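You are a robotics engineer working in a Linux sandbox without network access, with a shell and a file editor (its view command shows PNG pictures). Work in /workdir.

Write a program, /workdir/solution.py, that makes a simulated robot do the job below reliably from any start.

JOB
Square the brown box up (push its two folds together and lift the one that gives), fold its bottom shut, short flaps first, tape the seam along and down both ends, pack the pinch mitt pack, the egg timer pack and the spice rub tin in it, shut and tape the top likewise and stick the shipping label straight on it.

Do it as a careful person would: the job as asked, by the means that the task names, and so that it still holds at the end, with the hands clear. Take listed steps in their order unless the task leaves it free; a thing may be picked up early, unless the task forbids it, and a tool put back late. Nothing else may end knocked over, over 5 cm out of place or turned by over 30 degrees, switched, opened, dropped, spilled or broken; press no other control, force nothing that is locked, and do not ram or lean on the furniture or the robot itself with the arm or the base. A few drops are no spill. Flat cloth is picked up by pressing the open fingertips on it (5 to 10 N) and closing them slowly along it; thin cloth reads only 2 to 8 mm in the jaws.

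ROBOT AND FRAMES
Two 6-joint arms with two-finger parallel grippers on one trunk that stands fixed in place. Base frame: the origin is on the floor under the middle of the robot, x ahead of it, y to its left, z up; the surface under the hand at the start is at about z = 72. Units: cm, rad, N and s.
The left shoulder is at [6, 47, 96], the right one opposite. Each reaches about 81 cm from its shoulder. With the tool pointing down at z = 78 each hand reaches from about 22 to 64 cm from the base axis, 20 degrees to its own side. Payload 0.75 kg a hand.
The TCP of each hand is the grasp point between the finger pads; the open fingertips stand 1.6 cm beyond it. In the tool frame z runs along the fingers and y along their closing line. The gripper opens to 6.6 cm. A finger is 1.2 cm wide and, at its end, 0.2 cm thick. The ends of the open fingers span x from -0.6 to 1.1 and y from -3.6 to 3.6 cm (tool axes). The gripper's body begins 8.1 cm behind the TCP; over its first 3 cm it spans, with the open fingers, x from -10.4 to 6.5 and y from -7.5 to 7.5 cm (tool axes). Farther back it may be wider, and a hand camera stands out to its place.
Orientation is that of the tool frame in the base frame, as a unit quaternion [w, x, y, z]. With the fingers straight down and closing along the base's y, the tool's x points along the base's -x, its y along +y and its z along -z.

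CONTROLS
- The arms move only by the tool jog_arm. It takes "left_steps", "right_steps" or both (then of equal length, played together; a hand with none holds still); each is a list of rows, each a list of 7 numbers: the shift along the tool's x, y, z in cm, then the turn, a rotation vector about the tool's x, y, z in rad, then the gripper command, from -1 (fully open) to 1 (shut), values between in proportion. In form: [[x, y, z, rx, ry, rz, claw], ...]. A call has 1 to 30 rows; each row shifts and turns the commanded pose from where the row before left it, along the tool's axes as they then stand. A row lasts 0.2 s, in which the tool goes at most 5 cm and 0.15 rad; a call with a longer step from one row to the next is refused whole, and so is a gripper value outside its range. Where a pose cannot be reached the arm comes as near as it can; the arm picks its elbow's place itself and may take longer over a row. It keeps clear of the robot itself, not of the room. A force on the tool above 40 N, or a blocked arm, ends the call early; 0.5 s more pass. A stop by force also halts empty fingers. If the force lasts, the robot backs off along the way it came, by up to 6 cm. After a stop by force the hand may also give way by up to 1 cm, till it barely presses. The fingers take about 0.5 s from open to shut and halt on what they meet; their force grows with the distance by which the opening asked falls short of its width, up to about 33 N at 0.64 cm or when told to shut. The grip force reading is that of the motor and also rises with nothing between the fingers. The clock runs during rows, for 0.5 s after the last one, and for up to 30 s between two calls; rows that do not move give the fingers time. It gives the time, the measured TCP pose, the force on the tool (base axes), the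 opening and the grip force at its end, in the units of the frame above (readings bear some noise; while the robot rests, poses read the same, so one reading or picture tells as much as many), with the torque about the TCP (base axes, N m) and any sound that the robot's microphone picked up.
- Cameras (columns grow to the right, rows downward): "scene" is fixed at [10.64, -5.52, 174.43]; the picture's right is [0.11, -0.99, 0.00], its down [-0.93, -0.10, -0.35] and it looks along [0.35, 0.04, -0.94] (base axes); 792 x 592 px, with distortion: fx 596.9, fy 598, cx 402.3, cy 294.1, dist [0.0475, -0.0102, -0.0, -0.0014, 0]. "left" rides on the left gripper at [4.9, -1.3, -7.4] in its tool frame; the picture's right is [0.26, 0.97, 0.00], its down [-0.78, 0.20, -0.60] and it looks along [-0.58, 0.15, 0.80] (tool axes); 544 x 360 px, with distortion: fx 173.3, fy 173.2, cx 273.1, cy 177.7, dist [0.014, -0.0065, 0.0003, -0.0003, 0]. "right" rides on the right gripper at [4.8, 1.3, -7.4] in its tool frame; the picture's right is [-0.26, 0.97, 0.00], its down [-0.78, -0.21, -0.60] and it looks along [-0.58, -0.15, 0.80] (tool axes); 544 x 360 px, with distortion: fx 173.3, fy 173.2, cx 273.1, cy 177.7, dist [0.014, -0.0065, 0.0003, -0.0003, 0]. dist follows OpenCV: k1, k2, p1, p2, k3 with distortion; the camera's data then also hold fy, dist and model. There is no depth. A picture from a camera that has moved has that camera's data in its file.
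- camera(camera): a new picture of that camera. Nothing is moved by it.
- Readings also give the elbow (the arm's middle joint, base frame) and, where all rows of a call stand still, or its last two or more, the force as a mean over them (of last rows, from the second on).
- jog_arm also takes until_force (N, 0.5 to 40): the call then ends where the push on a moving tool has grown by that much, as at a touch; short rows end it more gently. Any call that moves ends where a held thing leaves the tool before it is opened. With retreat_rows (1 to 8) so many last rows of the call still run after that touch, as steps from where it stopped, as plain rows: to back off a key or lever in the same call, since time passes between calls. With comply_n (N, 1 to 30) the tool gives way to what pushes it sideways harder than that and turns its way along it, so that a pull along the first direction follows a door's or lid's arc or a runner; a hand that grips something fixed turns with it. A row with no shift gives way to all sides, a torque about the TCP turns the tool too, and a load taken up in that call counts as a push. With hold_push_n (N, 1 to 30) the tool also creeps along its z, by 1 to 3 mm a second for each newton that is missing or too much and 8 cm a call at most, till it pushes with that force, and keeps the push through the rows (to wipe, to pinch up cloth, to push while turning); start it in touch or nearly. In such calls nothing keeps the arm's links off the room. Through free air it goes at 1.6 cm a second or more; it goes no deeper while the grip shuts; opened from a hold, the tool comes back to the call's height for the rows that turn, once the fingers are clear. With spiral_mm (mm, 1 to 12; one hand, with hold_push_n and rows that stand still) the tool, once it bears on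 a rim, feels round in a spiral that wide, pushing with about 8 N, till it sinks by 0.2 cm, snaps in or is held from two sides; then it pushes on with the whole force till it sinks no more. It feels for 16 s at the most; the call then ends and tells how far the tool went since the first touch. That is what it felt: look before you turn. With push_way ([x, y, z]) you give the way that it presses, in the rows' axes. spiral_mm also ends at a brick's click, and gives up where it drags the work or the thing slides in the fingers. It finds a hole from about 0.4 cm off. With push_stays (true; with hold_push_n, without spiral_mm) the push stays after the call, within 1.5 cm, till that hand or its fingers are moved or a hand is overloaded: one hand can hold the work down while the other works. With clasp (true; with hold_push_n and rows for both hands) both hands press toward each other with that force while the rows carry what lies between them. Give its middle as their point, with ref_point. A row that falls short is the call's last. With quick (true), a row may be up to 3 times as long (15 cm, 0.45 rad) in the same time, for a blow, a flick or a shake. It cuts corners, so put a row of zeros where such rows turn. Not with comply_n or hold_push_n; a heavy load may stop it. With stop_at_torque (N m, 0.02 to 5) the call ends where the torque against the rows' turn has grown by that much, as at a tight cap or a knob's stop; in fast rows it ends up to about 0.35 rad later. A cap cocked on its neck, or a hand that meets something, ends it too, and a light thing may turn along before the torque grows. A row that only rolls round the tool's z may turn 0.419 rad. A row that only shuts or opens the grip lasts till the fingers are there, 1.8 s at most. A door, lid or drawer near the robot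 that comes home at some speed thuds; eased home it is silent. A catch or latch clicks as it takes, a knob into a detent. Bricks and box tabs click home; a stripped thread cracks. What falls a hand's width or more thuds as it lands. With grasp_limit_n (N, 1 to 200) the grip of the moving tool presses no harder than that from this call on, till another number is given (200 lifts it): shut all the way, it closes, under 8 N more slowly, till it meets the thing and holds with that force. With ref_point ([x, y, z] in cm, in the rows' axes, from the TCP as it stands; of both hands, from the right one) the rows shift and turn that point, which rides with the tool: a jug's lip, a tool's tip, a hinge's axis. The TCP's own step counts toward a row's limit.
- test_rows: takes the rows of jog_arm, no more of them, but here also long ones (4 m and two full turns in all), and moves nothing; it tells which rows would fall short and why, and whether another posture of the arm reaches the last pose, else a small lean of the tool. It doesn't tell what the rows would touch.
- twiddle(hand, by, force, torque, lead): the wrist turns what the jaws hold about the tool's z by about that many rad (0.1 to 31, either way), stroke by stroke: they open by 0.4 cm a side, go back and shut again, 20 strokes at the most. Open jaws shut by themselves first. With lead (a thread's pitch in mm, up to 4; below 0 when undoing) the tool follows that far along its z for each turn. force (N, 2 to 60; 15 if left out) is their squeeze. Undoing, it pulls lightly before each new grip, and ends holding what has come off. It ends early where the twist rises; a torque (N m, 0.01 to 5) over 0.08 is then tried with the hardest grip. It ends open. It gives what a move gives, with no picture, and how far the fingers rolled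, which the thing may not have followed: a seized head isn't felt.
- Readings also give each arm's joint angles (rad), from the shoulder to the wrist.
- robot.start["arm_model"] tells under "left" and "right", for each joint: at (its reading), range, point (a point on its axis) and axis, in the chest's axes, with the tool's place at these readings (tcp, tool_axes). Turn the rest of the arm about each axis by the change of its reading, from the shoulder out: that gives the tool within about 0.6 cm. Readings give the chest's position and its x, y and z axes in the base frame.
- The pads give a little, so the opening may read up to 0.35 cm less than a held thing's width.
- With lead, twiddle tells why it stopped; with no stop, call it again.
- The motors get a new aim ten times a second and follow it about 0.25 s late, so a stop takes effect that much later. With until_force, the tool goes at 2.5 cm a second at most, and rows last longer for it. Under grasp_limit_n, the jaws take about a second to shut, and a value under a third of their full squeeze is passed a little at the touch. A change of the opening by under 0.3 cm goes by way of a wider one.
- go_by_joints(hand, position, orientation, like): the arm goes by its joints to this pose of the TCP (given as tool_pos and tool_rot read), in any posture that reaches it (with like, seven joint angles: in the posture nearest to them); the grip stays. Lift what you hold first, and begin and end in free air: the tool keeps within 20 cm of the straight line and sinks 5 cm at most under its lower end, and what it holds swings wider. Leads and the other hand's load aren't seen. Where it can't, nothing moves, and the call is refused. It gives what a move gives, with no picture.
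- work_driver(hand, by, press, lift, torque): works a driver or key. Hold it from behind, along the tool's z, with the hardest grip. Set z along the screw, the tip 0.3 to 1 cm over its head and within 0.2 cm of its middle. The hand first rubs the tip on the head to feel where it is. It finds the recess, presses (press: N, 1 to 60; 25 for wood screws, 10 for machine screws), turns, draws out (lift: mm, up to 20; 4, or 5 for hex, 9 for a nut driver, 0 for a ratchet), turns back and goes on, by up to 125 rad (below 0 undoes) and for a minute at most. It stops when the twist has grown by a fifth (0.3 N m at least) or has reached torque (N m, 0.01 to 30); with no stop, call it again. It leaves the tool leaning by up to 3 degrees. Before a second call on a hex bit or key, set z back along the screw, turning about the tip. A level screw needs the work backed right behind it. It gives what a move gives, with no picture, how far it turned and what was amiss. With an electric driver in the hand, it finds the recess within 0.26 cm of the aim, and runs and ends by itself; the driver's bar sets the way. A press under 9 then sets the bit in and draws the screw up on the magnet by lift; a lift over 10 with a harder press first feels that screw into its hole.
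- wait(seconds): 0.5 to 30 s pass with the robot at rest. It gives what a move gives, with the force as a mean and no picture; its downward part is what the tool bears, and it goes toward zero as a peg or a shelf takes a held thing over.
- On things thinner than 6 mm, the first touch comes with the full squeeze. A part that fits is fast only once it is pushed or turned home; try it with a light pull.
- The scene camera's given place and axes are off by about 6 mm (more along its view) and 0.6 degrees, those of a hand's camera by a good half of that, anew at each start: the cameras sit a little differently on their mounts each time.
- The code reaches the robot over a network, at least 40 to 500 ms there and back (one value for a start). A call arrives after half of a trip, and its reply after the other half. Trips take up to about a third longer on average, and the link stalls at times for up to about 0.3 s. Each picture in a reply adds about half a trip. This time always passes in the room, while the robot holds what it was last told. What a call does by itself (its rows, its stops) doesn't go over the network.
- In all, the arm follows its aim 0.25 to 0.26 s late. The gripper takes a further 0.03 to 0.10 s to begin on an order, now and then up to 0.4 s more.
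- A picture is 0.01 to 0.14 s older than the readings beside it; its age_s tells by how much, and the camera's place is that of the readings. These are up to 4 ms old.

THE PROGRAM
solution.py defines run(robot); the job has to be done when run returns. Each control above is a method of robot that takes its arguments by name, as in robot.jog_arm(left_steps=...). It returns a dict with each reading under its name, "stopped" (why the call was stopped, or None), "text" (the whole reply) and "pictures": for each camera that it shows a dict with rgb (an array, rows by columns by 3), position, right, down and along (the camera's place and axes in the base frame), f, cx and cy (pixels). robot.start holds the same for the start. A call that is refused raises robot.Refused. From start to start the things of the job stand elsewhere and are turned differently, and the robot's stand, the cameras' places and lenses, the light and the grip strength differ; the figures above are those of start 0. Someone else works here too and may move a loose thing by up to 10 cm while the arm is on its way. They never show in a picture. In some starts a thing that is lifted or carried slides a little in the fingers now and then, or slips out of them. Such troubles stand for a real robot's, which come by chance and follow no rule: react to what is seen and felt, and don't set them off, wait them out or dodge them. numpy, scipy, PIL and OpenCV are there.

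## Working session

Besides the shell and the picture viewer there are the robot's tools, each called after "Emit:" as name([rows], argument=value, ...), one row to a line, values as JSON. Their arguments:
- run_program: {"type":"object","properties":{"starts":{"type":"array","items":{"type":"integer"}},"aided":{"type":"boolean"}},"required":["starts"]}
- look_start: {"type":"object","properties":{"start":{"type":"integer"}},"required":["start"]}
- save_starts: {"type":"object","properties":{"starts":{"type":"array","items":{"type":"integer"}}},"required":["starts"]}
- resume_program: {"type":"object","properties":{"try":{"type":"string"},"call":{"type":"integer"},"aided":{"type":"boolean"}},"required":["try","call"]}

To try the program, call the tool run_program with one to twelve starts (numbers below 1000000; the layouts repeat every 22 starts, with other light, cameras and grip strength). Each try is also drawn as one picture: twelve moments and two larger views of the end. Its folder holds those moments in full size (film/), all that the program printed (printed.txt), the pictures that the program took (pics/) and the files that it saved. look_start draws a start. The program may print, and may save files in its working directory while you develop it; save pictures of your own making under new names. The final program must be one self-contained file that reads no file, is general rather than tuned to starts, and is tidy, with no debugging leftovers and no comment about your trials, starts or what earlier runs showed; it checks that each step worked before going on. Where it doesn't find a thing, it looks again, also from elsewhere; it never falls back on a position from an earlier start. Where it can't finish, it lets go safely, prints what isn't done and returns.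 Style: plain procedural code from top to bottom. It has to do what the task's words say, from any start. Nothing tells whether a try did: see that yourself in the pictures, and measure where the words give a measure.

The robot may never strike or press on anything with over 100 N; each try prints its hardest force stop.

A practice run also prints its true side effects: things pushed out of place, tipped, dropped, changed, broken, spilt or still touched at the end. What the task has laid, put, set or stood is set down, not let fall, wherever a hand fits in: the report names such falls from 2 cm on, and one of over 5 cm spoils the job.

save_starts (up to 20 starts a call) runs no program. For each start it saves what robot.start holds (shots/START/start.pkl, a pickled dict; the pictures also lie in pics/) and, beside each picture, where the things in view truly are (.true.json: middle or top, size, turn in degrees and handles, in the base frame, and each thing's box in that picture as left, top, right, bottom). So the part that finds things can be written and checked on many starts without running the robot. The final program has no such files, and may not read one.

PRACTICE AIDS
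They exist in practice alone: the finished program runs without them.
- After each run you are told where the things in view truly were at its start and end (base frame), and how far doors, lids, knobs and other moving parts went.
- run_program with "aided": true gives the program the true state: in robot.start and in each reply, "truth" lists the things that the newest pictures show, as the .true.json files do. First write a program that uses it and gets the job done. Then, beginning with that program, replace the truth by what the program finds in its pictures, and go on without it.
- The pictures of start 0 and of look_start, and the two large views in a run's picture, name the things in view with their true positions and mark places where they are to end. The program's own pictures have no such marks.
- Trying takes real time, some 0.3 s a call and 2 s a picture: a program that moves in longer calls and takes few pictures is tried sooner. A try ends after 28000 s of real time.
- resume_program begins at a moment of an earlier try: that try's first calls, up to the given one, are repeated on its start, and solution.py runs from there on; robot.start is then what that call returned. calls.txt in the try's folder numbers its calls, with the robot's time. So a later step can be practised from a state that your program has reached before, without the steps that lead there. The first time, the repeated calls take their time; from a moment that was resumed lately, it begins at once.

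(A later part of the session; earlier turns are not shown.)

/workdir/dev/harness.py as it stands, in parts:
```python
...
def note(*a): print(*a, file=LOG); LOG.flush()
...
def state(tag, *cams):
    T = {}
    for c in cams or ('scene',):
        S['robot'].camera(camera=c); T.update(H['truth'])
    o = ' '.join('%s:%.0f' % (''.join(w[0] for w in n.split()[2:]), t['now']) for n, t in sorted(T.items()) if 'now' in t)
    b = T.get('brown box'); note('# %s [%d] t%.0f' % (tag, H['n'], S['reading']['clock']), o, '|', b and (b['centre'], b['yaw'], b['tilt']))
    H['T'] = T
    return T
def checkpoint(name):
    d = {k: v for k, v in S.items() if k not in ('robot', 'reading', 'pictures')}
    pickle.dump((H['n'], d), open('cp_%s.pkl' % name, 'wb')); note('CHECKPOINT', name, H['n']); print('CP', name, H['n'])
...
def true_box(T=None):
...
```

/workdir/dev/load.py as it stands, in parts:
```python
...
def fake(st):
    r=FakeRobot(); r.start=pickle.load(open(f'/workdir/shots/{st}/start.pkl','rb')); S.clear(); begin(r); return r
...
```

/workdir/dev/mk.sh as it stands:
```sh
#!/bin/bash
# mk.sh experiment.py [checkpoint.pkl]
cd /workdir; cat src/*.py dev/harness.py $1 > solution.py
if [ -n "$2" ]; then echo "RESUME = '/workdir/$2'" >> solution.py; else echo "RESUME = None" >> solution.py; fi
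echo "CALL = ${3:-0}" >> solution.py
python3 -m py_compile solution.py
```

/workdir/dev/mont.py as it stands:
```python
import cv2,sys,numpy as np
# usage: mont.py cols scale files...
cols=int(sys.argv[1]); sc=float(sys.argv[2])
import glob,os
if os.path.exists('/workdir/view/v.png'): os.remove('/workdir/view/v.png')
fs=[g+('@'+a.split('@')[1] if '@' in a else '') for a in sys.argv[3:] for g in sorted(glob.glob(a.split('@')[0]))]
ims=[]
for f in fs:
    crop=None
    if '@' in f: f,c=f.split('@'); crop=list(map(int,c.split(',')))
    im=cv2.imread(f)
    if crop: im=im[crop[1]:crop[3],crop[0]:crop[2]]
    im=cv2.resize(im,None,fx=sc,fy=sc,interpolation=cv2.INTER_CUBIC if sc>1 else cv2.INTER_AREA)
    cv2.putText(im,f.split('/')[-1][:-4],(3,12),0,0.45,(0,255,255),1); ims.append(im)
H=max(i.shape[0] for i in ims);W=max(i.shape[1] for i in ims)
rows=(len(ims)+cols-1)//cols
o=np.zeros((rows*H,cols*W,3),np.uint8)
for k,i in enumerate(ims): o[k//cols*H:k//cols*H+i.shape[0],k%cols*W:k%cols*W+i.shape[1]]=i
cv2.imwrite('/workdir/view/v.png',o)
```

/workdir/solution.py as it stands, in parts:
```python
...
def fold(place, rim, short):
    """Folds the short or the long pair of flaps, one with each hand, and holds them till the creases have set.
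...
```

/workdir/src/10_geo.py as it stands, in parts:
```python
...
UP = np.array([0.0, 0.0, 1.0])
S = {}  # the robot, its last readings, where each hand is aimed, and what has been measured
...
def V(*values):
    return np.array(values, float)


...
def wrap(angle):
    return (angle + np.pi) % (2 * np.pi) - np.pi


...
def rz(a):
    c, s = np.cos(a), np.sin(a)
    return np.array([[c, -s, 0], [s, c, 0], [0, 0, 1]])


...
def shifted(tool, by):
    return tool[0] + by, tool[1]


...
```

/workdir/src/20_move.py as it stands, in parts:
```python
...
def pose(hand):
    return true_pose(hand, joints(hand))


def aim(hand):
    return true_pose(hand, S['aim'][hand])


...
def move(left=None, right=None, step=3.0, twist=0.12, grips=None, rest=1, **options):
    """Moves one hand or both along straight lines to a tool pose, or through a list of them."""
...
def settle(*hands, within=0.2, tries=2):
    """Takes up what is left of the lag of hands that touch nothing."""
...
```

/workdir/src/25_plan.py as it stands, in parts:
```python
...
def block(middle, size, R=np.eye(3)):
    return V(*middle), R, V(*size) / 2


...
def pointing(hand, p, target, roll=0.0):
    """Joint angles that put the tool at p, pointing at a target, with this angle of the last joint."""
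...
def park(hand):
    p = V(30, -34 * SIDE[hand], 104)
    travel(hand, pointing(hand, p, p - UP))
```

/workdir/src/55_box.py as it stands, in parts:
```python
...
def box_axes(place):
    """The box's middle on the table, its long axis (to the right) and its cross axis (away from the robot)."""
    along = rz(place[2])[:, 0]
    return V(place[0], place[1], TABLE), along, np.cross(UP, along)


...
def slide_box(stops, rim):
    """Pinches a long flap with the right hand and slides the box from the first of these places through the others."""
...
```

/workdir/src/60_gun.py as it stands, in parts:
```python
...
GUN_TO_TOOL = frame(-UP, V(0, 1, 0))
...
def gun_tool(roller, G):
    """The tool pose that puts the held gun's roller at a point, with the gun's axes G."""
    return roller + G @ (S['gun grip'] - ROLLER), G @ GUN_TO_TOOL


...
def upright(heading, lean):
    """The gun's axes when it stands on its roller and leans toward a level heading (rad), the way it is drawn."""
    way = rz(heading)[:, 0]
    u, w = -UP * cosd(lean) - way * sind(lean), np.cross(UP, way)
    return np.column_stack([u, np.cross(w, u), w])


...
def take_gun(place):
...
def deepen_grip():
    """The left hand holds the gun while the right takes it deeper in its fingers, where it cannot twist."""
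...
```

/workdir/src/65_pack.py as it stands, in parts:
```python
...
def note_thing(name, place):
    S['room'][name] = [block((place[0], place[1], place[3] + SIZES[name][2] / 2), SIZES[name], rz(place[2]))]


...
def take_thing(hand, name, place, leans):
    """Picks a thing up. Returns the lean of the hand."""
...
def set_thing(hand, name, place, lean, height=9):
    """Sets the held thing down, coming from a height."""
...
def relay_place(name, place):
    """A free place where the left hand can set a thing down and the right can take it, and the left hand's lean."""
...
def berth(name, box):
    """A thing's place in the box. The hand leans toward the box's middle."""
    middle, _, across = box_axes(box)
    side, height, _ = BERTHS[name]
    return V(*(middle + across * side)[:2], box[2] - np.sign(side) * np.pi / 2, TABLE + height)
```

```bash
cd /workdir && cat > dev/e34.py <<'EOF'
def boxblock(place, size=(24.8, 16.8, 18.7), off=0): S['room']['box'] = [block(V(*place[:2], 72 + size[2] / 2) + off * rz(place[2])[:, 0], size, rz(place[2]))]
def true_thing(name):
    T = state('find', 'scene', 'left', 'right'); t = T[name]; note('   ', name, t['centre'], t['yaw'], t['tilt'])
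    return V(*t['centre'][:2], np.radians(t['yaw']), t['foot_top_z'][0])
def experiment():
    box = V(38, -20.05, np.radians(-1)); boxblock(box)
    S['room']['tray'] = [block((41.4, 23.9, 72), (17, 29, 1), rz(np.radians(43)))]
    S['room']['feeder'] = [block((69.2, 18.7, 75.7), (12, 12, 7.5))]
    for n, p in (('pinch mitt pack', (47.5, 17.2, .68)), ('egg timer pack', (41.4, 23.9, .75)), ('spice rub tin', (35.2, 30.6, .75))): note_thing(n, V(*p, 72.4))
    move(left=shifted(aim('left'), V(0, 3, 4)), right=shifted(aim('right'), V(0, -3, 4)))
    park('right'); park('left')
    for name in SIZES:
        place = true_thing(name)
        spot, lean = relay_place(name, place)
        take_thing('left', name, place, [lean]); set_thing('left', name, spot, lean); note_thing(name, spot); park('left')
        place = true_thing(name)
        take_thing('right', name, place, [BERTHS[name][2]])
        set_thing('right', name, berth(name, box), BERTHS[name][2], 21 - BERTHS[name][1])
        t = state('packed', 'scene', 'right').get(name); note('   packed', berth(name, box), t)
        park('right')
    checkpoint('packed')
EOF
dev/mk.sh dev/e34.py runs/062_start3/cp_up.pkl 254
```

```text
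(no output)
```

Emit:
resume_program(try="062_start3", call=254, aided=true)

```text
start 3: the program ran to its end; ended at 830 s after 124 calls; force stops 0; side effects: none; picture: runs/063_start3/film.png
truly, at the start (base frame, cm): brown box middle [39.9, -10.8, 72.2], turned -73.0 degrees; pinch mitt pack middle [47.4, 15.0, 74.4], turned 37.0 degrees; brown box inside top [35.6, -12.2, 80.3], turned -73.0 degrees; egg timer pack middle [41.5, 21.8, 74.2], turned 41.0 degrees; spice rub tin middle [35.5, 28.8, 74.4], turned 41.0 degrees; shipping label middle [66.6, 18.4, 79.5], turned -83.0 degrees; brown box left bottom flap middle [30.3, -9.6, 72.8], turned to 0.0 degrees (shut 90.0, open 0.0); prize tray middle [41.5, 21.8, 72.4], turned 41.0 degrees; brown box left wall middle [38.7, -7.0, 72.8], turned to 2.0 degrees (shut 90.0, open 0.0); brown box front bottom flap middle [31.2, -13.6, 72.2], turned to 0.0 degrees (shut 90.0, open 0.0); brown box left top flap middle [47.0, -4.4, 72.8], turned to 0.0 degrees (shut 90.0, open 0.0); brown box front top flap middle [48.6, -8.1, 72.2], turned to 0.0 degrees (shut 90.0, open 0.0); brown box back bottom flap middle [35.9, -28.8, 73.1], turned to 0.0 degrees (shut 90.0, open 0.0); brown box back wall middle [44.7, -26.1, 73.1], turned to 178.0 degrees (shut 90.0, open 0.0); brown box back top flap middle [53.4, -23.4, 73.1], turned to 0.0 degrees (shut 90.0, open 0.0); brown box right bottom flap middle [37.5, -32.5, 72.5], turned to -0.0 degrees (shut 90.0, open 0.0)
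truly, at the end (base frame, cm): brown box middle [38.2, -28.3, 77.2], turned 178.0 degrees; pinch mitt pack middle [38.0, -21.5, 78.3], turned 90.0 degrees; egg timer pack middle [38.0, -17.2, 74.2], turned 89.0 degrees; shipping label middle [66.6, 18.4, 79.5], turned -83.0 degrees; brown box front top flap middle [38.2, -28.2, 86.4], turned to 1.4 degrees (shut 90.0, open 0.0); brown box right top flap middle [25.9, -19.8, 86.0], turned to 0.2 degrees (shut 90.0, open 0.0); brown box back top flap middle [38.0, -12.0, 86.4], turned to 0.7 degrees (shut 90.0, open 0.0); brown box left top flap middle [50.2, -20.4, 86.0], turned to 1.0 degrees (shut 90.0, open 0.0); brown box right wall middle [25.9, -19.8, 77.2], turned to 87.6 degrees (shut 90.0, open 0.0); brown box front bottom flap middle [38.3, -24.2, 72.2], turned to 90.1 degrees (shut 90.0, open 0.0); brown box right bottom flap middle [30.0, -19.7, 72.5], turned to 89.8 degrees (shut 90.0, open 0.0); prize tray middle [41.4, 23.9, 72.4], turned 43.0 degrees; brown box back wall middle [38.0, -11.9, 77.2], turned to 92.4 degrees (shut 90.0, open 0.0); brown box left wall middle [50.3, -20.4, 77.2], turned to 87.6 degrees (shut 90.0, open 0.0); red tape gun middle [42.5, -50.2, 74.9], turned -7.0 degrees; brown box back bottom flap middle [37.9, -16.0, 72.2], turned to 90.1 degrees (shut 90.0, open 0.0)
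truly, parts that move: brown box left bottom flap turns from 90 (shut) to 0 (open) degrees: 0 at the start, 0 to 91.8 on the way, 89.8 at the end; brown box left wall turns from 90 (shut) to 0 (open) degrees: 2 at the start, 2 to 87.6 on the way, 87.6 at the end; brown box front bottom flap turns from 90 (shut) to 0 (open) degrees: 0 at the start, 0 to 90.2 on the way, 90.1 at the end; brown box left top flap turns from 90 (shut) to 0 (open) degrees: 0 at the start, 0 to 1 on the way, 1 at the end; brown box front top flap turns from 90 (shut) to 0 (open) degrees: 0 at the start, 0 to 2.1 on the way, 1.4 at the end; brown box back bottom flap turns from 90 (shut) to 0 (open) degrees: 0 at the start, 0 to 90.3 on the way, 90.1 at the end; brown box back wall turns from 90 (shut) to 0 (open) degrees: 178 at the start, 92.4 to 178 on the way, 92.4 at the end; brown box back top flap turns from 90 (shut) to 0 (open) degrees: 0 at the start, 0 to 0.7 on the way, 0.7 at the end
CP packed 378
```

```bash
cd /workdir && dev/L 200 | grep -v '^# find'
```

```text
runs/063_start3
    spice rub tin [35.2, 30.6, 74.4] 42.0 0
   relay spice rub tin (np.float64(0.7302961012711978), array([36.  , -3.  ,  1.05, 72.  ]), 15)
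at thing [265] l tip [35.08 30.65 74.11] lag [-0.12  0.06 -0.19] [-0.  0. -0.] F [-2.  1.  6.] T [0.15 0.28 0.09] gap 6.6 0.0
lifted [267] l tip [35.19 30.72 82.02] lag [-0.01  0.12 -0.28] [ 0. -0.  0.] F [ 0. -0. -9.] T [-0.13 -0.24 -0.08] gap 5.39 23.6
set [272] l tip [36.12 -3.01 74.01] lag [ 0.12 -0.02 -0.04] [ 0.  0. -0.] F [-8. 12.  4.] T [ 0.28  0.1  -0.13] gap 5.39 24.5
# set [274] t640 bbf:90 btf:1 bw:92 fbf:90 ftf:1 lbf:90 ltf:1 lw:88 rbf:90 rtf:0 rw:88 | ([38.2, -28.3, 77.2], 178.0, 90)
    spice rub tin [36.0, -3.0, 74.0] 180.0 0
at thing [285] r tip [35.95 -3.08 74.  ] lag [-0.05 -0.07  0.1 ] [-0.  0. -0.] F [ -6. -15.   5.] T [-0.25  0.15 -0.2 ] gap 6.57 0.0
lifted [287] r tip [35.92 -3.18 81.88] lag [-0.08 -0.17 -0.02] [-0.  0. -0.] F [ 1. -0. -9.] T [ 0.3  -0.14  0.2 ] gap 5.44 24.3
set [292] r tip [ 38.37 -24.21  75.7 ] lag [0.42 0.05 0.84] [-1. -1. -0.] F [-7. -4. 18.] T [-0.73  0.26 -0.32] gap 5.44 23.5
# set [294] t677 bbf:90 btf:1 bw:92 fbf:90 ftf:2 lbf:90 ltf:1 lw:88 rbf:90 rtf:0 rw:88 | ([38.2, -28.3, 77.2], 178.0, 90)
# packed [298] t683 bbf:90 btf:1 bw:92 fbf:90 ftf:1 lbf:90 ltf:1 lw:88 rbf:90 rtf:0 rw:88 | ([38.2, -28.3, 77.2], 178.0, 90)
   packed [ 37.93 -24.25   1.55  72.8 ] {'name': 'spice rub tin', 'centre': [38.2, -24.4, 74.4], 'size': [5.6, 5.6, 4.0], 'yaw': 118.0, 'tilt': 0, 'foot_top_z': [72.3, 76.4]}
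    egg timer pack [41.4, 23.8, 74.2] 42.0 0
   relay egg timer pack (np.float64(0.5376439781872469), array([36.  , -3.  ,  2.62, 72.  ]), 15)
at thing [306] l tip [41.37 23.78 73.74] lag [-0.04 -0.02 -0.16] [-0. -0. -0.] F [-1.  0.  4.] T [0.22 0.24 0.11] gap 6.59 0.0
lifted [308] l tip [41.2  23.9  81.79] lag [-0.2   0.1  -0.11] [-0.  0.  0.] F [ 4. -4. -8.] T [0.04 0.12 0.09] gap 4.84 23.7
set [312] l tip [36.12 -2.97 73.42] lag [ 0.12  0.02 -0.23] [0. 0. 0.] F [-2.  4.  4.] T [0.28 0.2  0.06] gap 4.84 24.2
# set [314] t710 bbf:90 btf:1 bw:92 fbf:90 ftf:1 lbf:90 lw:88 rbf:90 rtf:0 rw:88 | ([38.2, -28.3, 77.2], 178.0, 90)
    egg timer pack [35.9, -3.1, 73.8] -29.0 0
at thing [325] r tip [35.98 -3.14 73.64] lag [ 0.08 -0.03  0.14] [-0.  0. -0.] F [ -6. -12.   5.] T [-0.25  0.13 -0.21] gap 6.6 0.1
lifted [327] r tip [35.85 -3.14 81.46] lag [-0.04 -0.03 -0.04] [-0.  0. -0.] F [-1.  0. -8.] T [ 0.24 -0.16  0.18] gap 4.87 24.4
set [330] r tip [ 38.01 -16.63  74.46] lag [-0.04 -0.17  0.01] [-0.  0.  0.] F [-5. -4.  6.] T [-0.04  0.26  0.21] gap 4.87 23.7
# set [332] t745 bbf:90 btf:1 bw:92 fbf:90 ftf:1 lbf:90 ltf:1 lw:88 rbf:90 rtf:0 rw:88 | ([38.2, -28.3, 77.2], 178.0, 90)
# packed [336] t752 bbf:90 btf:1 bw:92 fbf:90 ftf:1 lbf:90 ltf:1 lw:88 rbf:90 rtf:0 rw:88 | ([38.2, -28.3, 77.2], 178.0, 90)
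   packed [ 38.06 -16.45  -1.59  72.8 ] {'name': 'egg timer pack', 'centre': [38.0, -17.2, 74.2], 'size': [7.5, 5.0, 3.6], 'yaw': 89.0, 'tilt': 0, 'foot_top_z': [72.4, 76.0]}
    pinch mitt pack [47.5, 17.2, 74.4] 39.0 0
   relay pinch mitt pack (np.float64(0.780719535349145), array([36.  , -3.  ,  1.05, 72.  ]), 15)
at thing [345] l tip [47.32 17.33 74.3 ] lag [-0.18  0.14  0.  ] [-0.  0.  0.] F [0. 1. 4.] T [0.13 0.28 0.11] gap 6.54 0.0
lifted [347] l tip [47.42 17.27 82.13] lag [-0.07  0.08 -0.17] [-0.  0.  0.] F [ 2. -1. -8.] T [-0.16 -0.25 -0.08] gap 5.02 23.7
set [351] l tip [35.77 -2.9  74.04] lag [-0.23  0.1  -0.01] [ 0.  0. -0.] F [-9. 12.  6.] T [ 0.15  0.15 -0.1 ] gap 5.02 24.1
# set [353] t781 bbf:90 btf:1 bw:92 fbf:90 ftf:1 lbf:90 lw:88 rbf:90 rtf:0 rw:88 | ([38.2, -28.3, 77.2], 178.0, 90)
    pinch mitt pack [35.6, -3.1, 74.0] -121.0 0
at thing [364] r tip [35.4  -3.36 73.68] lag [-0.2  -0.26 -0.22] [-0.  0. -0.] F [-0. -1.  4.] T [-0.27  0.24  0.  ] gap 6.55 0.1
lifted [366] r tip [35.21 -3.27 81.57] lag [-0.39 -0.17 -0.33] [-0.  0.  0.] F [ 0. -0. -9.] T [ 0.23 -0.23 -0.02] gap 5.06 23.8
set [371] r tip [ 38.13 -20.64  78.86] lag [0.14 0.11 0.01] [-0. -0.  0.] F [3. 3. 4.] T [-0.23  0.29 -0.09] gap 5.06 23.7
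# set [373] t819 bbf:90 btf:1 bw:92 fbf:90 ftf:1 lbf:90 ltf:1 lw:88 rbf:90 rtf:0 rw:88 | ([38.2, -28.3, 77.2], 178.0, 90)
# packed [377] t825 bbf:90 btf:1 bw:92 fbf:90 ftf:1 lbf:90 ltf:1 lw:88 rbf:90 rtf:0 rw:88 | ([38.2, -28.3, 77.2], 178.0, 90)
   packed [ 37.99 -20.75   1.55  76.8 ] {'name': 'pinch mitt pack', 'centre': [38.0, -21.5, 78.3], 'size': [10.5, 5.2, 4.0], 'yaw': 90.0, 'tilt': 4, 'foot_top_z': [76.0, 80.7]}
CHECKPOINT packed 378
```

```bash
cd /workdir && sed -i "s/^BERTHS = .*/BERTHS = {'spice rub tin': (-3.8, 0.6, 29), 'egg timer pack': (3.8, 0.6, 28), 'pinch mitt pack': (-0.3, 4.5, 8)}/" src/65_pack.py && python3 dev/mont.py 3 0.9 runs/063_start3/29[34]_*.png runs/063_start3/332_right.png runs/063_start3/37[37]_right.png runs/063_start3/280_left.png runs/063_start3/281_right.png
```

```text
(no output)
```

View /workdir/view/v.png

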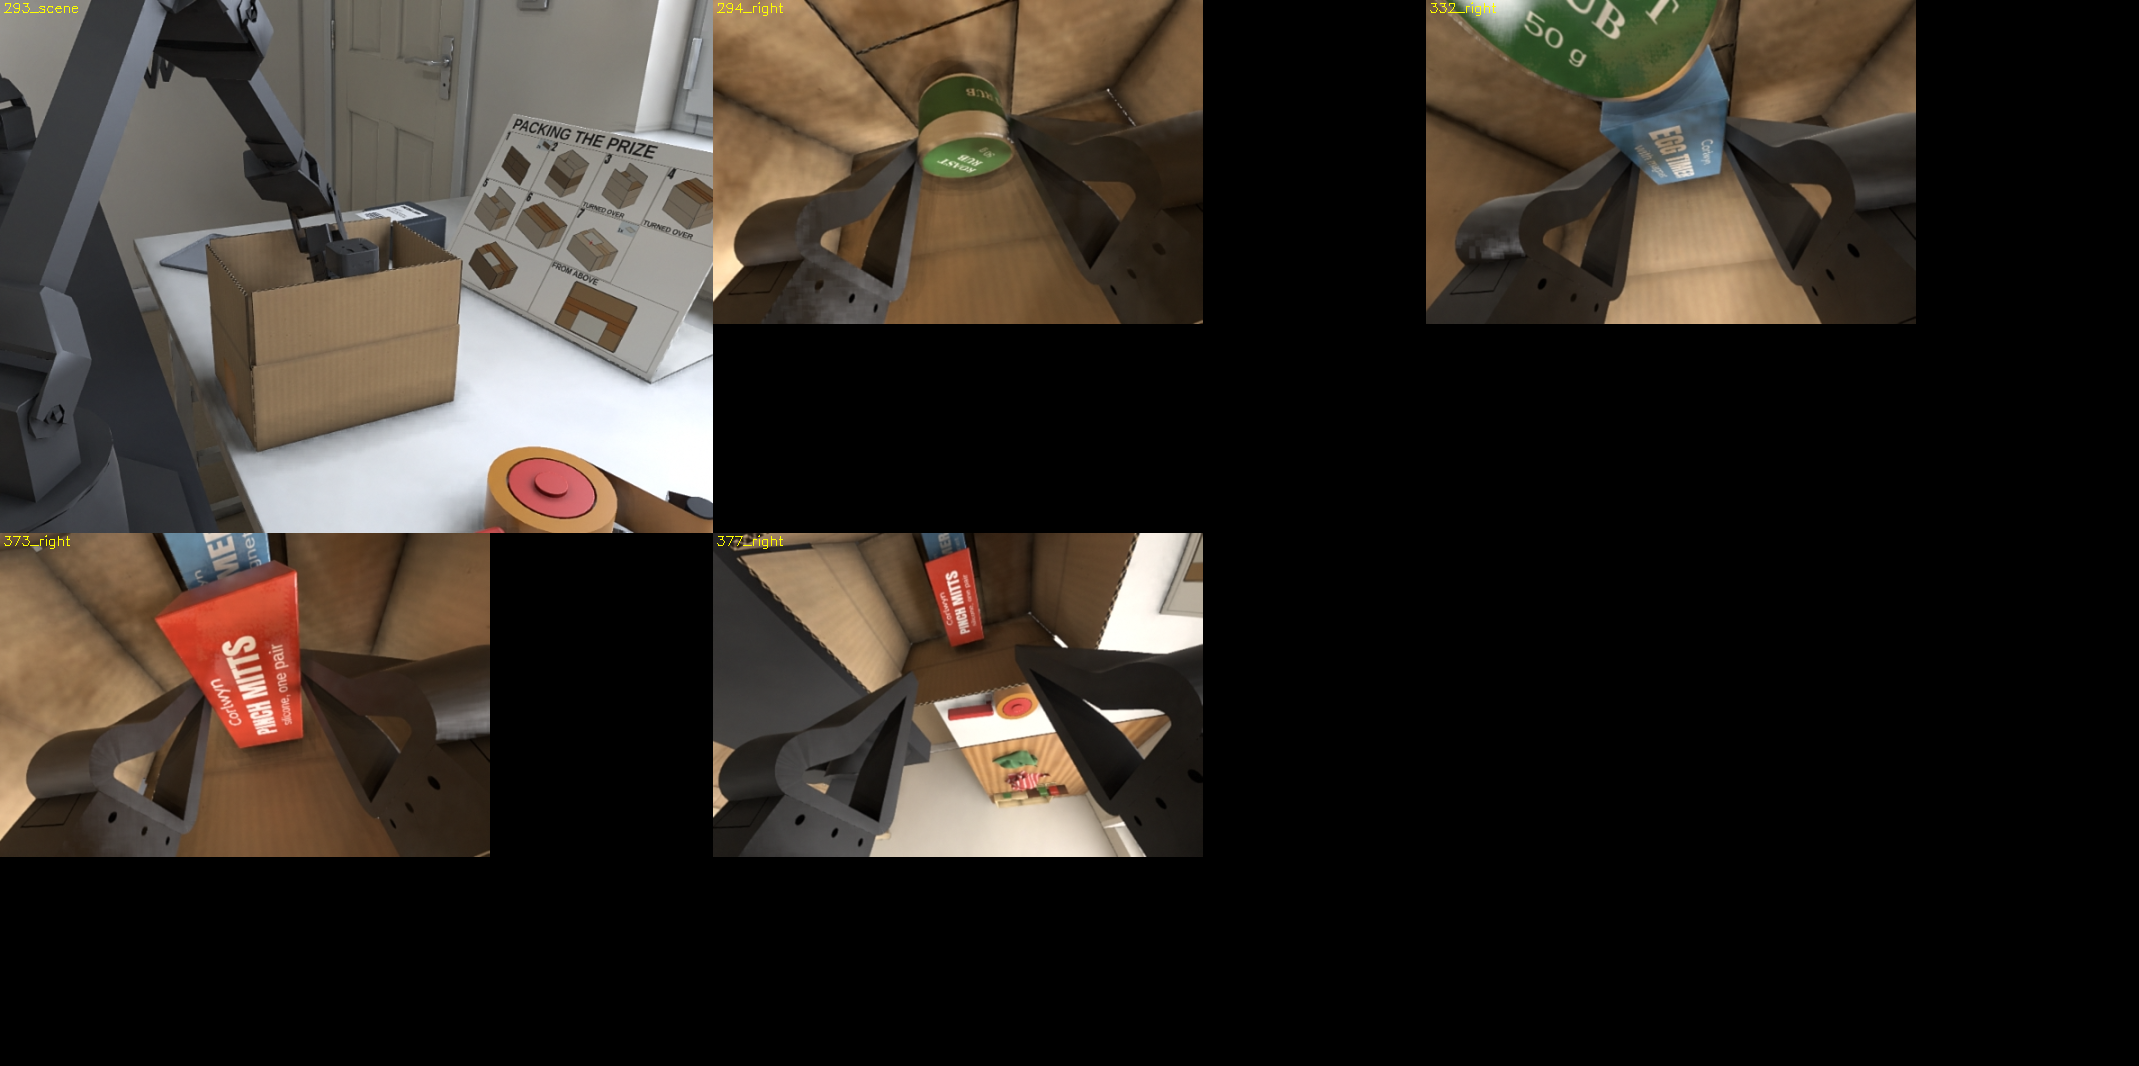

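```bash
cd /workdir && tail -12 runs/043_start3/solution.py | head -10; grep -E "choose|true box" runs/043_start3/log.txt; cat > dev/t24.py <<'EOF'
exec(open('/workdir/dev/load.py').read())
fake(3)
res=[]
def note(*a): res.append(a[2][0])
class Stop(Exception): pass
def travel(hand,*a,**k):
    if hand=='right': raise Stop
for rim in (18.3,10.5):
  for short,heads in ((True,(-90,-75,-60,-45)),(False,(0,-15))):
    for h in heads:
        o='rim %.0f short %d h %d: '%(rim,short,h)
        for x,y in ((36,-10),(40,-10),(36,-14),(40,-14),(44,-14),(36,-18),(40,-18),(36,-22),(40,-22)):
            res.clear()
            try: fold(V(x,y,np.radians(h)),rim,short)
            except (Stop,Trouble): pass
            o+=' (%d,%d) %s'%(x,y,'/'.join('%.1f'%r for r in res))
        print(o)
EOF
python3 dev/t24.py
```

```text
            q = joints(h); H['data'].append((h, nearest_posture(h, *S['sent'][h], q), q, V(*S['reading'][h + '_ft_force']), V(*S['reading'][h + '_wrist_torque'])))
        pickle.dump(H['data'], open('data.pkl', 'wb'))
    return r
def boxblock(place, h=26.4): S['room']['box'] = [block((*place[:2], 72 + h / 2), (24.8, 16.8, h), rz(place[2]))]
def experiment():
    state('0'); place = true_box(); goal = V(38, -11, np.radians(-3)); boxblock(place)
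    fold(place, 18.3, True); state('short'); place = true_box(); checkpoint('short'); boxblock(place)
    park('left')
    slide_box([place, V(38, -13, goal[2]), goal], 18.3); state('slid'); place = true_box(); checkpoint('slid'); boxblock(place)
    fold(place, 18.3, False); state('long'); place = true_box(); checkpoint('long')
   true box [ 37.4  -13.15  85.1 ] -90.5
   choose left (np.float64(0.9865912517570017), 1)
   choose right (np.float64(0.98589667871885), 1)
   true box [ 37.35 -13.4   85.1 ] -89.8
   choose right (np.float64(0.9991897378148821), 1)
   true box [ 37.85 -11.6   85.1 ] -3.8
   choose left (np.float64(0.9845553843498718), 1)
   choose right (np.float64(0.9822981339108735), 1)
   true box [ 37.95 -12.05  85.1 ] -4.0
rim 18 short 1 h -90:  (36,-10) 1.0/1.0 (40,-10) 1.0/1.0 (36,-14) 1.0/1.0 (40,-14) 1.0/1.0 (44,-14) 0.3/1.0 (36,-18) 0.9/1.0 (40,-18) 0.0 (36,-22) 0.0 (40,-22) 0.0
rim 18 short 1 h -75:  (36,-10) 0.7/1.0 (40,-10) 0.9/1.0 (36,-14) 0.7/1.0 (40,-14) 0.9/1.0 (44,-14) 1.0/1.0 (36,-18) 0.7/1.0 (40,-18) 0.7/1.0 (36,-22) 0.0 (40,-22) 0.0
rim 18 short 1 h -60:  (36,-10) 0.2/1.0 (40,-10) 0.2/1.0 (36,-14) 0.3/1.0 (40,-14) 0.3/1.0 (44,-14) 0.4/0.0 (36,-18) 0.5/1.0 (40,-18) 0.5/1.0 (36,-22) 0.0 (40,-22) 0.0
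rim 18 short 1 h -45:  (36,-10) 1.0/1.0 (40,-10) 0.8/0.0 (36,-14) 1.0/1.0 (40,-14) 1.0/0.0 (44,-14) 0.8/0.0 (36,-18) 1.0/0.8 (40,-18) 0.7/0.0 (36,-22) 0.0 (40,-22) 0.0
rim 18 short 0 h 0:  (36,-10) 1.0/1.0 (40,-10) 1.0/1.0 (36,-14) 1.0/1.0 (40,-14) 1.0/1.0 (44,-14) 1.0/1.0 (36,-18) 1.0/1.0 (40,-18) 0.9/1.0 (36,-22) 0.3/1.0 (40,-22) 0.0
rim 18 short 0 h -15:  (36,-10) 1.0/1.0 (40,-10) 1.0/1.0 (36,-14) 1.0/1.0 (40,-14) 0.9/1.0 (44,-14) 0.0 (36,-18) 0.6/1.0 (40,-18) 0.0 (36,-22) 0.0 (40,-22) 0.0
rim 10 short 1 h -90:  (36,-10) 1.0/1.0 (40,-10) 1.0/1.0 (36,-14) 1.0/1.0 (40,-14) 0.9/1.0 (44,-14) 0.2/1.0 (36,-18) 0.7/1.0 (40,-18) 0.0 (36,-22) 0.0 (40,-22) 0.0
rim 10 short 1 h -75:  (36,-10) 0.6/1.0 (40,-10) 0.7/1.0 (36,-14) 0.5/1.0 (40,-14) 0.7/1.0 (44,-14) 0.8/1.0 (36,-18) 0.5/1.0 (40,-18) 0.6/1.0 (36,-22) 0.0 (40,-22) 0.0
rim 10 short 1 h -60:  (36,-10) 0.0 (40,-10) 0.1/0.5 (36,-14) 0.0 (40,-14) 0.0 (44,-14) 0.0 (36,-18) 0.2/1.0 (40,-18) 0.1/0.5 (36,-22) 0.0 (40,-22) 0.0
rim 10 short 1 h -45:  (36,-10) 0.8/0.0 (40,-10) 0.7/0.0 (36,-14) 0.9/0.0 (40,-14) 0.8/0.0 (44,-14) 0.6/0.0 (36,-18) 0.9/0.0 (40,-18) 0.4/0.0 (36,-22) 0.0 (40,-22) 0.0
rim 10 short 0 h 0:  (36,-10) 1.0/1.0 (40,-10) 1.0/1.0 (36,-14) 1.0/1.0 (40,-14) 1.0/1.0 (44,-14) 0.7/1.0 (36,-18) 1.0/1.0 (40,-18) 0.5/1.0 (36,-22) 0.1/1.0 (40,-22) 0.0
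rim 10 short 0 h -15:  (36,-10) 1.0/0.9 (40,-10) 1.0/1.0 (36,-14) 1.0/1.0 (40,-14) 0.4/1.0 (44,-14) 0.0 (36,-18) 0.3/1.0 (40,-18) 0.0 (36,-22) 0.0 (40,-22) 0.0
```

```bash
cd /workdir && cat > dev/e35.py <<'EOF'
def boxblock(place, size=(24.8, 16.8, 18.7), off=0): S['room']['box'] = [block(V(*place[:2], 72 + size[2] / 2) + off * rz(place[2])[:, 0], size, rz(place[2]))]
def tb():
    p = true_box(); return V(p[0], p[1], wrap(2 * p[2] + 1.5) / 2 - 0.75)
def experiment():
    box = V(38, -20.05, np.radians(-1)); park('left')
    slide_box([box, V(38, -16, np.radians(-45)), V(38, -14, np.radians(-88))], 10.5); state('slid'); box = tb(); boxblock(box); checkpoint('slid')
    fold(box, 10.5, True); state('short', 'scene', 'right'); box = tb(); boxblock(box); checkpoint('short'); park('left')
    slide_box([box, V(39, -14, 0), V(39, -11, 0)], 10.5); state('slid'); box = tb(); boxblock(box)
    fold(box, 10.5, False); state('long'); box = tb(); boxblock(box, (24.8, 16.8, 16.5)); checkpoint('long')
    park('left'); take_gun(V(42.5, -50.2, np.radians(-7))); deepen_grip(); checkpoint('deep'); state('deep')
EOF
dev/mk.sh dev/e35.py runs/063_start3/cp_packed.pkl 378
```

```text
(no output)
```

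Emit:
resume_program(try="063_start3", call=378, aided=true)

```text
start 3: the program ran to its end; ended at 1069 s after 88 calls; force stops 0; side effects: parcel gun is still touched; picture: runs/064_start3/film.png
truly, at the start (base frame, cm): brown box middle [39.9, -10.8, 72.2], turned -73.0 degrees; pinch mitt pack middle [47.4, 15.0, 74.4], turned 37.0 degrees; brown box inside top [35.6, -12.2, 80.3], turned -73.0 degrees; egg timer pack middle [41.5, 21.8, 74.2], turned 41.0 degrees; spice rub tin middle [35.5, 28.8, 74.4], turned 41.0 degrees; shipping label middle [66.6, 18.4, 79.5], turned -83.0 degrees; brown box left bottom flap middle [30.3, -9.6, 72.8], turned to 0.0 degrees (shut 90.0, open 0.0); prize tray middle [41.5, 21.8, 72.4], turned 41.0 degrees; brown box left wall middle [38.7, -7.0, 72.8], turned to 2.0 degrees (shut 90.0, open 0.0); brown box front bottom flap middle [31.2, -13.6, 72.2], turned to 0.0 degrees (shut 90.0, open 0.0); brown box left top flap middle [47.0, -4.4, 72.8], turned to 0.0 degrees (shut 90.0, open 0.0); brown box front top flap middle [48.6, -8.1, 72.2], turned to 0.0 degrees (shut 90.0, open 0.0); brown box back bottom flap middle [35.9, -28.8, 73.1], turned to 0.0 degrees (shut 90.0, open 0.0); brown box back wall middle [44.7, -26.1, 73.1], turned to 178.0 degrees (shut 90.0, open 0.0); brown box back top flap middle [53.4, -23.4, 73.1], turned to 0.0 degrees (shut 90.0, open 0.0); brown box right bottom flap middle [37.5, -32.5, 72.5], turned to -0.0 degrees (shut 90.0, open 0.0)
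truly, at the end (base frame, cm): brown box middle [39.0, -20.0, 77.2], turned 179.0 degrees; brown box inside top [39.2, -11.9, 72.8], turned 179.0 degrees; shipping label middle [66.6, 18.4, 79.5], turned -83.0 degrees; red tape gun middle [38.4, -10.8, 112.8], turned -2.0 degrees; brown box back top flap middle [38.6, -6.6, 85.1], turned to 46.1 degrees (shut 90.0, open 0.0); brown box front top flap middle [39.1, -17.0, 85.0], turned to 48.8 degrees (shut 90.0, open 0.0); brown box right top flap middle [30.7, -11.6, 81.8], turned to 91.7 degrees (shut 90.0, open 0.0); brown box back wall middle [38.7, -3.7, 77.2], turned to 92.4 degrees (shut 90.0, open 0.0); brown box right wall middle [26.7, -11.6, 77.2], turned to 87.6 degrees (shut 90.0, open 0.0); brown box left wall middle [51.0, -12.0, 77.2], turned to 87.6 degrees (shut 90.0, open 0.0)
truly, parts that move: brown box left bottom flap turns from 90 (shut) to 0 (open) degrees: 0 at the start, 0 to 0 on the way, 0 at the end; brown box left wall turns from 90 (shut) to 0 (open) degrees: 2 at the start, 2 to 87.6 on the way, 87.6 at the end; brown box front bottom flap turns from 90 (shut) to 0 (open) degrees: 0 at the start, 0 to 90.1 on the way, 90 at the end; brown box left top flap turns from 90 (shut) to 0 (open) degrees: 0 at the start, 0 to 149 on the way, 90.5 at the end; brown box front top flap turns from 90 (shut) to 0 (open) degrees: 0 at the start, -3.3 to 83.2 on the way, 48.8 at the end; brown box back bottom flap turns from 90 (shut) to 0 (open) degrees: 0 at the start, 0 to 90.1 on the way, 90 at the end; brown box back wall turns from 90 (shut) to 0 (open) degrees: 178 at the start, 92.4 to 178 on the way, 92.4 at the end; brown box back top flap turns from 90 (shut) to 0 (open) degrees: 0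 at the start, 0 to 79 on the way, 46.1 at the end
CP slid 387
CP short 408
CP long 442
CP deep 465
```

```bash
cd /workdir && dev/L 150 | sed 's/bbf:90 //; s/fbf:90 //; s/lbf:90 //; s/rbf:90 //'
```

```text
runs/064_start3
   choose right (np.float64(0.9991673727822864), 1)
# slid [387] t849 btf:1 bw:92 ftf:0 ltf:1 lw:88 rtf:0 rw:88 | ([29.7, -15.1, 77.2], 94.0, 90)
   true box [ 37.85 -14.15  77.2 ] 94.0
CHECKPOINT slid 387
   choose left (np.float64(0.9840788092807716), 1)
   choose right (np.float64(0.9842009968670085), 1)
fold45 [397] l tip [37.95 -4.15 85.6 ] lag [0.75 0.46 0.2 ] [ 0. -0.  1.] F [-9. 14.  4.] T [-0.12 -0.17  0.22] gap 2.02 0.0
fold45 [397] r tip [ 39.11 -24.37  85.77] lag [ 0.57 -0.69  0.37] [ 0. -0. -1.] F [-3. -7. -0.] T [0.19 0.29 0.14] gap 1.96 0.7
#  [398] t873 btf:1 bw:92 ftf:0 ltf:31 lw:88 rtf:33 rw:88 | ([30.4, -15.3, 77.2], 93.0, 90)
fold90 [400] l tip [38.17 -6.14 83.34] lag [0.84 0.25 0.68] [-1. -1.  1.] F [-6. 12.  5.] T [-0.11 -0.1   0.08] gap 2.0 0.0
fold90 [400] r tip [ 38.9  -22.24  83.17] lag [ 0.49 -0.33  0.51] [ 1.  0. -1.] F [-9. -8.  6.] T [ 0.06  0.17 -0.01] gap 1.93 0.0
#  [401] t877 btf:0 bw:92 ftf:0 ltf:77 lw:88 rtf:72 rw:88 | ([30.4, -15.3, 77.2], 93.0, 90)
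fold155 [403] l tip [37.13 -5.17 78.91] lag [-0.05 -0.51  0.49] [-1.  0.  1.] F [-3.  6.  5.] T [-0.28  0.14  0.13] gap 2.02 0.0
fold155 [403] r tip [ 38.46 -23.1   78.84] lag [-0.07  0.55  0.42] [ 1. -0.  1.] F [2. 4. 6.] T [0.06 0.27 0.03] gap 1.93 0.1
#  [404] t882 btf:0 bw:92 ftf:-3 ltf:145 lw:88 rtf:145 | ([30.3, -15.3, 77.2], 94.0, 90)
# short [408] t917 btf:0 bw:92 ftf:-2 ltf:91 lw:88 rtf:92 rw:88 | ([30.2, -15.3, 77.2], 94.0, 90)
   true box [ 38.3  -14.45  77.2 ] 94.2
CHECKPOINT short 408
   choose right (np.float64(0.999173432288966), 1)
# slid [418] t945 btf:0 bw:92 ftf:1 ltf:90 lw:88 rtf:92 rw:88 | ([39.0, -20.0, 77.2], 179.0, 90)
   true box [ 38.8  -11.75  77.3 ] 179.3
   choose left (np.float64(0.9820413947910193), 1)
   choose right (np.float64(0.9793550551189992), 1)
fold24 [428] l tip [39.27 -5.56 89.  ] lag [0.38 0.02 0.77] [-1. -0.  0.] F [-7. 14.  7.] T [ 0.01  0.25 -0.21] gap 2.99 0.0
fold24 [428] r tip [ 39.05 -17.95  88.72] lag [ 0.31 -0.02  0.5 ] [ 0. -1. -0.] F [ -8. -10.   7.] T [0.04 0.16 0.26] gap 3.05 0.6
#  [429] t966 btf:20 bw:92 ftf:18 ltf:90 lw:88 rtf:92 rw:88 | ([39.0, -20.0, 77.2], 179.0, 90)
fold45 [432] l tip [39.23 -7.55 87.91] lag [ 0.35 -0.42  1.18] [-1. -1. -0.] F [-6. 13.  7.] T [-0.05  0.11  0.  ] gap 3.03 0.1
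fold45 [432] r tip [ 39.05 -15.91  87.63] lag [0.28 0.46 0.89] [ 1. -1. -0.] F [-4. -6.  8.] T [0.13 0.21 0.3 ] gap 3.05 0.1
#  [433] t972 btf:37 bw:92 ftf:37 ltf:90 lw:88 rtf:92 rw:88 | ([39.0, -20.0, 77.2], 179.0, 90)
fold65 [435] l tip [39.21 -8.74 86.74] lag [ 0.36 -0.16  1.35] [-1. -1.  0.] F [-5. 10.  8.] T [ 0.16  0.11 -0.26] gap 2.99 0.0
fold65 [435] r tip [ 39.01 -14.63  86.26] lag [0.24 0.31 0.89] [ 1. -1.  0.] F [-5. -7.  9.] T [0.04 0.24 0.27] gap 3.03 0.0
#  [436] t975 btf:51 bw:92 ftf:54 ltf:90 lw:88 rtf:92 rw:88 | ([39.0, -20.0, 77.2], 179.0, 90)
fold91 [438] l tip [39.16 -9.95 84.26] lag [ 0.32 -0.37  1.29] [-1. -1. -0.] F [-6.  7.  8.] T [ 0.05  0.1  -0.18] gap 2.96 0.0
fold91 [438] r tip [ 39.03 -13.5   83.79] lag [0.24 0.42 0.83] [ 1. -1.  0.] F [-5. -4.  9.] T [0.16 0.28 0.31] gap 3.03 0.2
#  [439] t979 btf:76 bw:92 ftf:81 ltf:90 lw:88 rtf:92 rw:88 | ([39.0, -20.0, 77.2], 179.0, 90)
# long [442] t1013 btf:46 bw:92 ftf:49 ltf:90 lw:88 rtf:92 rw:88 | ([39.0, -20.0, 77.2], 179.0, 90)
   true box [ 38.85 -11.8   77.2 ] 179.1
CHECKPOINT long 442
both [460] l tip [ 35.07 -11.54 125.37] lag [ 0.31  0.06 -0.01] [0. 0. 0.] F [-10.  12.  -1.] T [-0.06  0.15  0.56] gap 2.2 23.7
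both [460] r tip [ 35.88  -7.4  117.99] lag [-0.16  0.15  0.05] [-0. -1.  0.] F [-1.  1. -6.] T [ 0.05  0.01 -0.29] gap 2.18 23.4
CHECKPOINT deep 465
# deep [466] t1069 btf:46 bw:92 ftf:49 ltf:90 lw:88 rtf:92 rw:88 | ([39.0, -20.0, 77.2], 179.0, 90)
```

```bash
cd /workdir && cat > dev/e36.py <<'EOF'
def experiment():
    place = V(38.85, -11.8, np.radians(-0.9)); top = 10.5
    middle, along, across = box_axes(place)
    point = middle + along * 16 + UP * (top + 7)
    move(right=gun_tool(point, upright(place[2] + np.pi, 5)), step=2); settle('right')
    for p, roll in ((V(30, -8, 100), 0), (V(34, 0, 97), 0), (V(36, -6, 96), 1.0)):
        travel('left', pointing('left', p, point + UP * 2, roll), 6.6); T = state('look', 'left', 'scene', 'right')
        p, R = pose('right'); G = R @ GUN_TO_TOOL.T
        note(T.get('red tape gun'), p - G @ S['gun grip'], G)
EOF
dev/mk.sh dev/e36.py runs/064_start3/cp_deep.pkl 466
```

```text
(no output)
```

Emit:
resume_program(try="064_start3", call=466, aided=true)

```text
start 3: the program ran to its end; ended at 1097 s after 17 calls; force stops 0; side effects: parcel gun is still touched; picture: runs/065_start3/film.png
truly, at the start (base frame, cm): brown box middle [39.9, -10.8, 72.2], turned -73.0 degrees; pinch mitt pack middle [47.4, 15.0, 74.4], turned 37.0 degrees; brown box inside top [35.6, -12.2, 80.3], turned -73.0 degrees; egg timer pack middle [41.5, 21.8, 74.2], turned 41.0 degrees; spice rub tin middle [35.5, 28.8, 74.4], turned 41.0 degrees; shipping label middle [66.6, 18.4, 79.5], turned -83.0 degrees; brown box left bottom flap middle [30.3, -9.6, 72.8], turned to 0.0 degrees (shut 90.0, open 0.0); prize tray middle [41.5, 21.8, 72.4], turned 41.0 degrees; brown box left wall middle [38.7, -7.0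, 72.8], turned to 2.0 degrees (shut 90.0, open 0.0); brown box front bottom flap middle [31.2, -13.6, 72.2], turned to 0.0 degrees (shut 90.0, open 0.0); brown box left top flap middle [47.0, -4.4, 72.8], turned to 0.0 degrees (shut 90.0, open 0.0); brown box front top flap middle [48.6, -8.1, 72.2], turned to 0.0 degrees (shut 90.0, open 0.0); brown box back bottom flap middle [35.9, -28.8, 73.1], turned to 0.0 degrees (shut 90.0, open 0.0); brown box back wall middle [44.7, -26.1, 73.1], turned to 178.0 degrees (shut 90.0, open 0.0); brown box back top flap middle [53.4, -23.4, 73.1], turned to 0.0 degrees (shut 90.0, open 0.0); brown box right bottom flap middle [37.5, -32.5, 72.5], turned to -0.0 degrees (shut 90.0, open 0.0)
truly, at the end (base frame, cm): brown box middle [39.0, -20.0, 77.2], turned 179.0 degrees; pinch mitt pack middle [38.7, -13.2, 78.3], turned 90.0 degrees; shipping label middle [66.6, 18.4, 79.5], turned -83.0 degrees; red tape gun middle [58.8, -13.2, 103.1], turned 7.0 degrees; brown box back top flap middle [38.6, -6.6, 85.1], turned to 46.1 degrees (shut 90.0, open 0.0); brown box front top flap middle [39.1, -17.0, 85.0], turned to 48.8 degrees (shut 90.0, open 0.0); brown box right top flap middle [30.7, -11.6, 81.8], turned to 91.7 degrees (shut 90.0, open 0.0); brown box left top flap middle [47.0, -12.1, 81.9], turned to 90.5 degrees (shut 90.0, open 0.0); brown box back wall middle [38.7, -3.7, 77.2], turned to 92.4 degrees (shut 90.0, open 0.0); brown box right wall middle [26.7, -11.6, 77.2], turned to 87.6 degrees (shut 90.0, open 0.0); brown box left wall middle [51.0, -12.0, 77.2], turned to 87.6 degrees (shut 90.0, open 0.0); brown box front bottom flap middle [39.1, -16.0, 72.2], turned to 90.0 degrees (shut 90.0, open 0.0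); brown box left bottom flap middle [47.0, -12.1, 72.5], turned to 89.7 degrees (shut 90.0, open 0.0); box leaflet middle [81.6, -13.6, 85.3], turned -82.0 degrees; prize tray middle [41.4, 23.9, 72.4], turned 43.0 degrees
truly, parts that move: brown box left bottom flap turns from 90 (shut) to 0 (open) degrees: 0 at the start, 0 to 89.8 on the way, 89.7 at the end; brown box left wall turns from 90 (shut) to 0 (open) degrees: 2 at the start, 2 to 87.6 on the way, 87.6 at the end; brown box front bottom flap turns from 90 (shut) to 0 (open) degrees: 0 at the start, 0 to 90.1 on the way, 90 at the end; brown box left top flap turns from 90 (shut) to 0 (open) degrees: 0 at the start, 0 to 149 on the way, 90.5 at the end; brown box front top flap turns from 90 (shut) to 0 (open) degrees: 0 at the start, -3.3 to 83.2 on the way, 48.8 at the end; brown box back bottom flap turns from 90 (shut) to 0 (open) degrees: 0 at the start, 0 to 90.1 on the way, 90 at the end; brown box back wall turns from 90 (shut) to 0 (open) degrees: 178 at the start, 92.4 to 178 on the way, 92.4 at the end; brown box back top flap turns from 90 (shut) to 0 (open) degrees: 0 at the start, 0 to 79 on the way, 46.1 at the end
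```

```bash
cd /workdir && dev/L 250 | head -5; python3 dev/mont.py 3 1.2 "runs/065_start3/*_left.png" "runs/065_start3/47[0-2]_right.png" "runs/065_start3/47[0-2]_scene.png@200,0,744,360" runs/063_start3/283_right.png@0,0,544,360 
```

```text
runs/065_start3
# look [473] t1082 bbf:90 btf:46 bw:92 fbf:90 ftf:49 lbf:90 ltf:90 lw:88 rbf:90 rtf:92 rw:88 | ([39.0, -20.0, 77.2], 179.0, 90)
{'name': 'red tape gun', 'centre': [58.8, -13.2, 103.2], 'size': [30.7, 12.5, 5.8], 'yaw': 5.0, 'tilt': 91, 'foot_top_z': [87.3, 119.0], 'handles': [[56.3, -13.2, 112.3]]} [ 58.74 -12.01 104.  ] [[ 0.09  1.   -0.01]
 [-0.   -0.01 -1.  ]
 [-1.    0.09  0.  ]]
```

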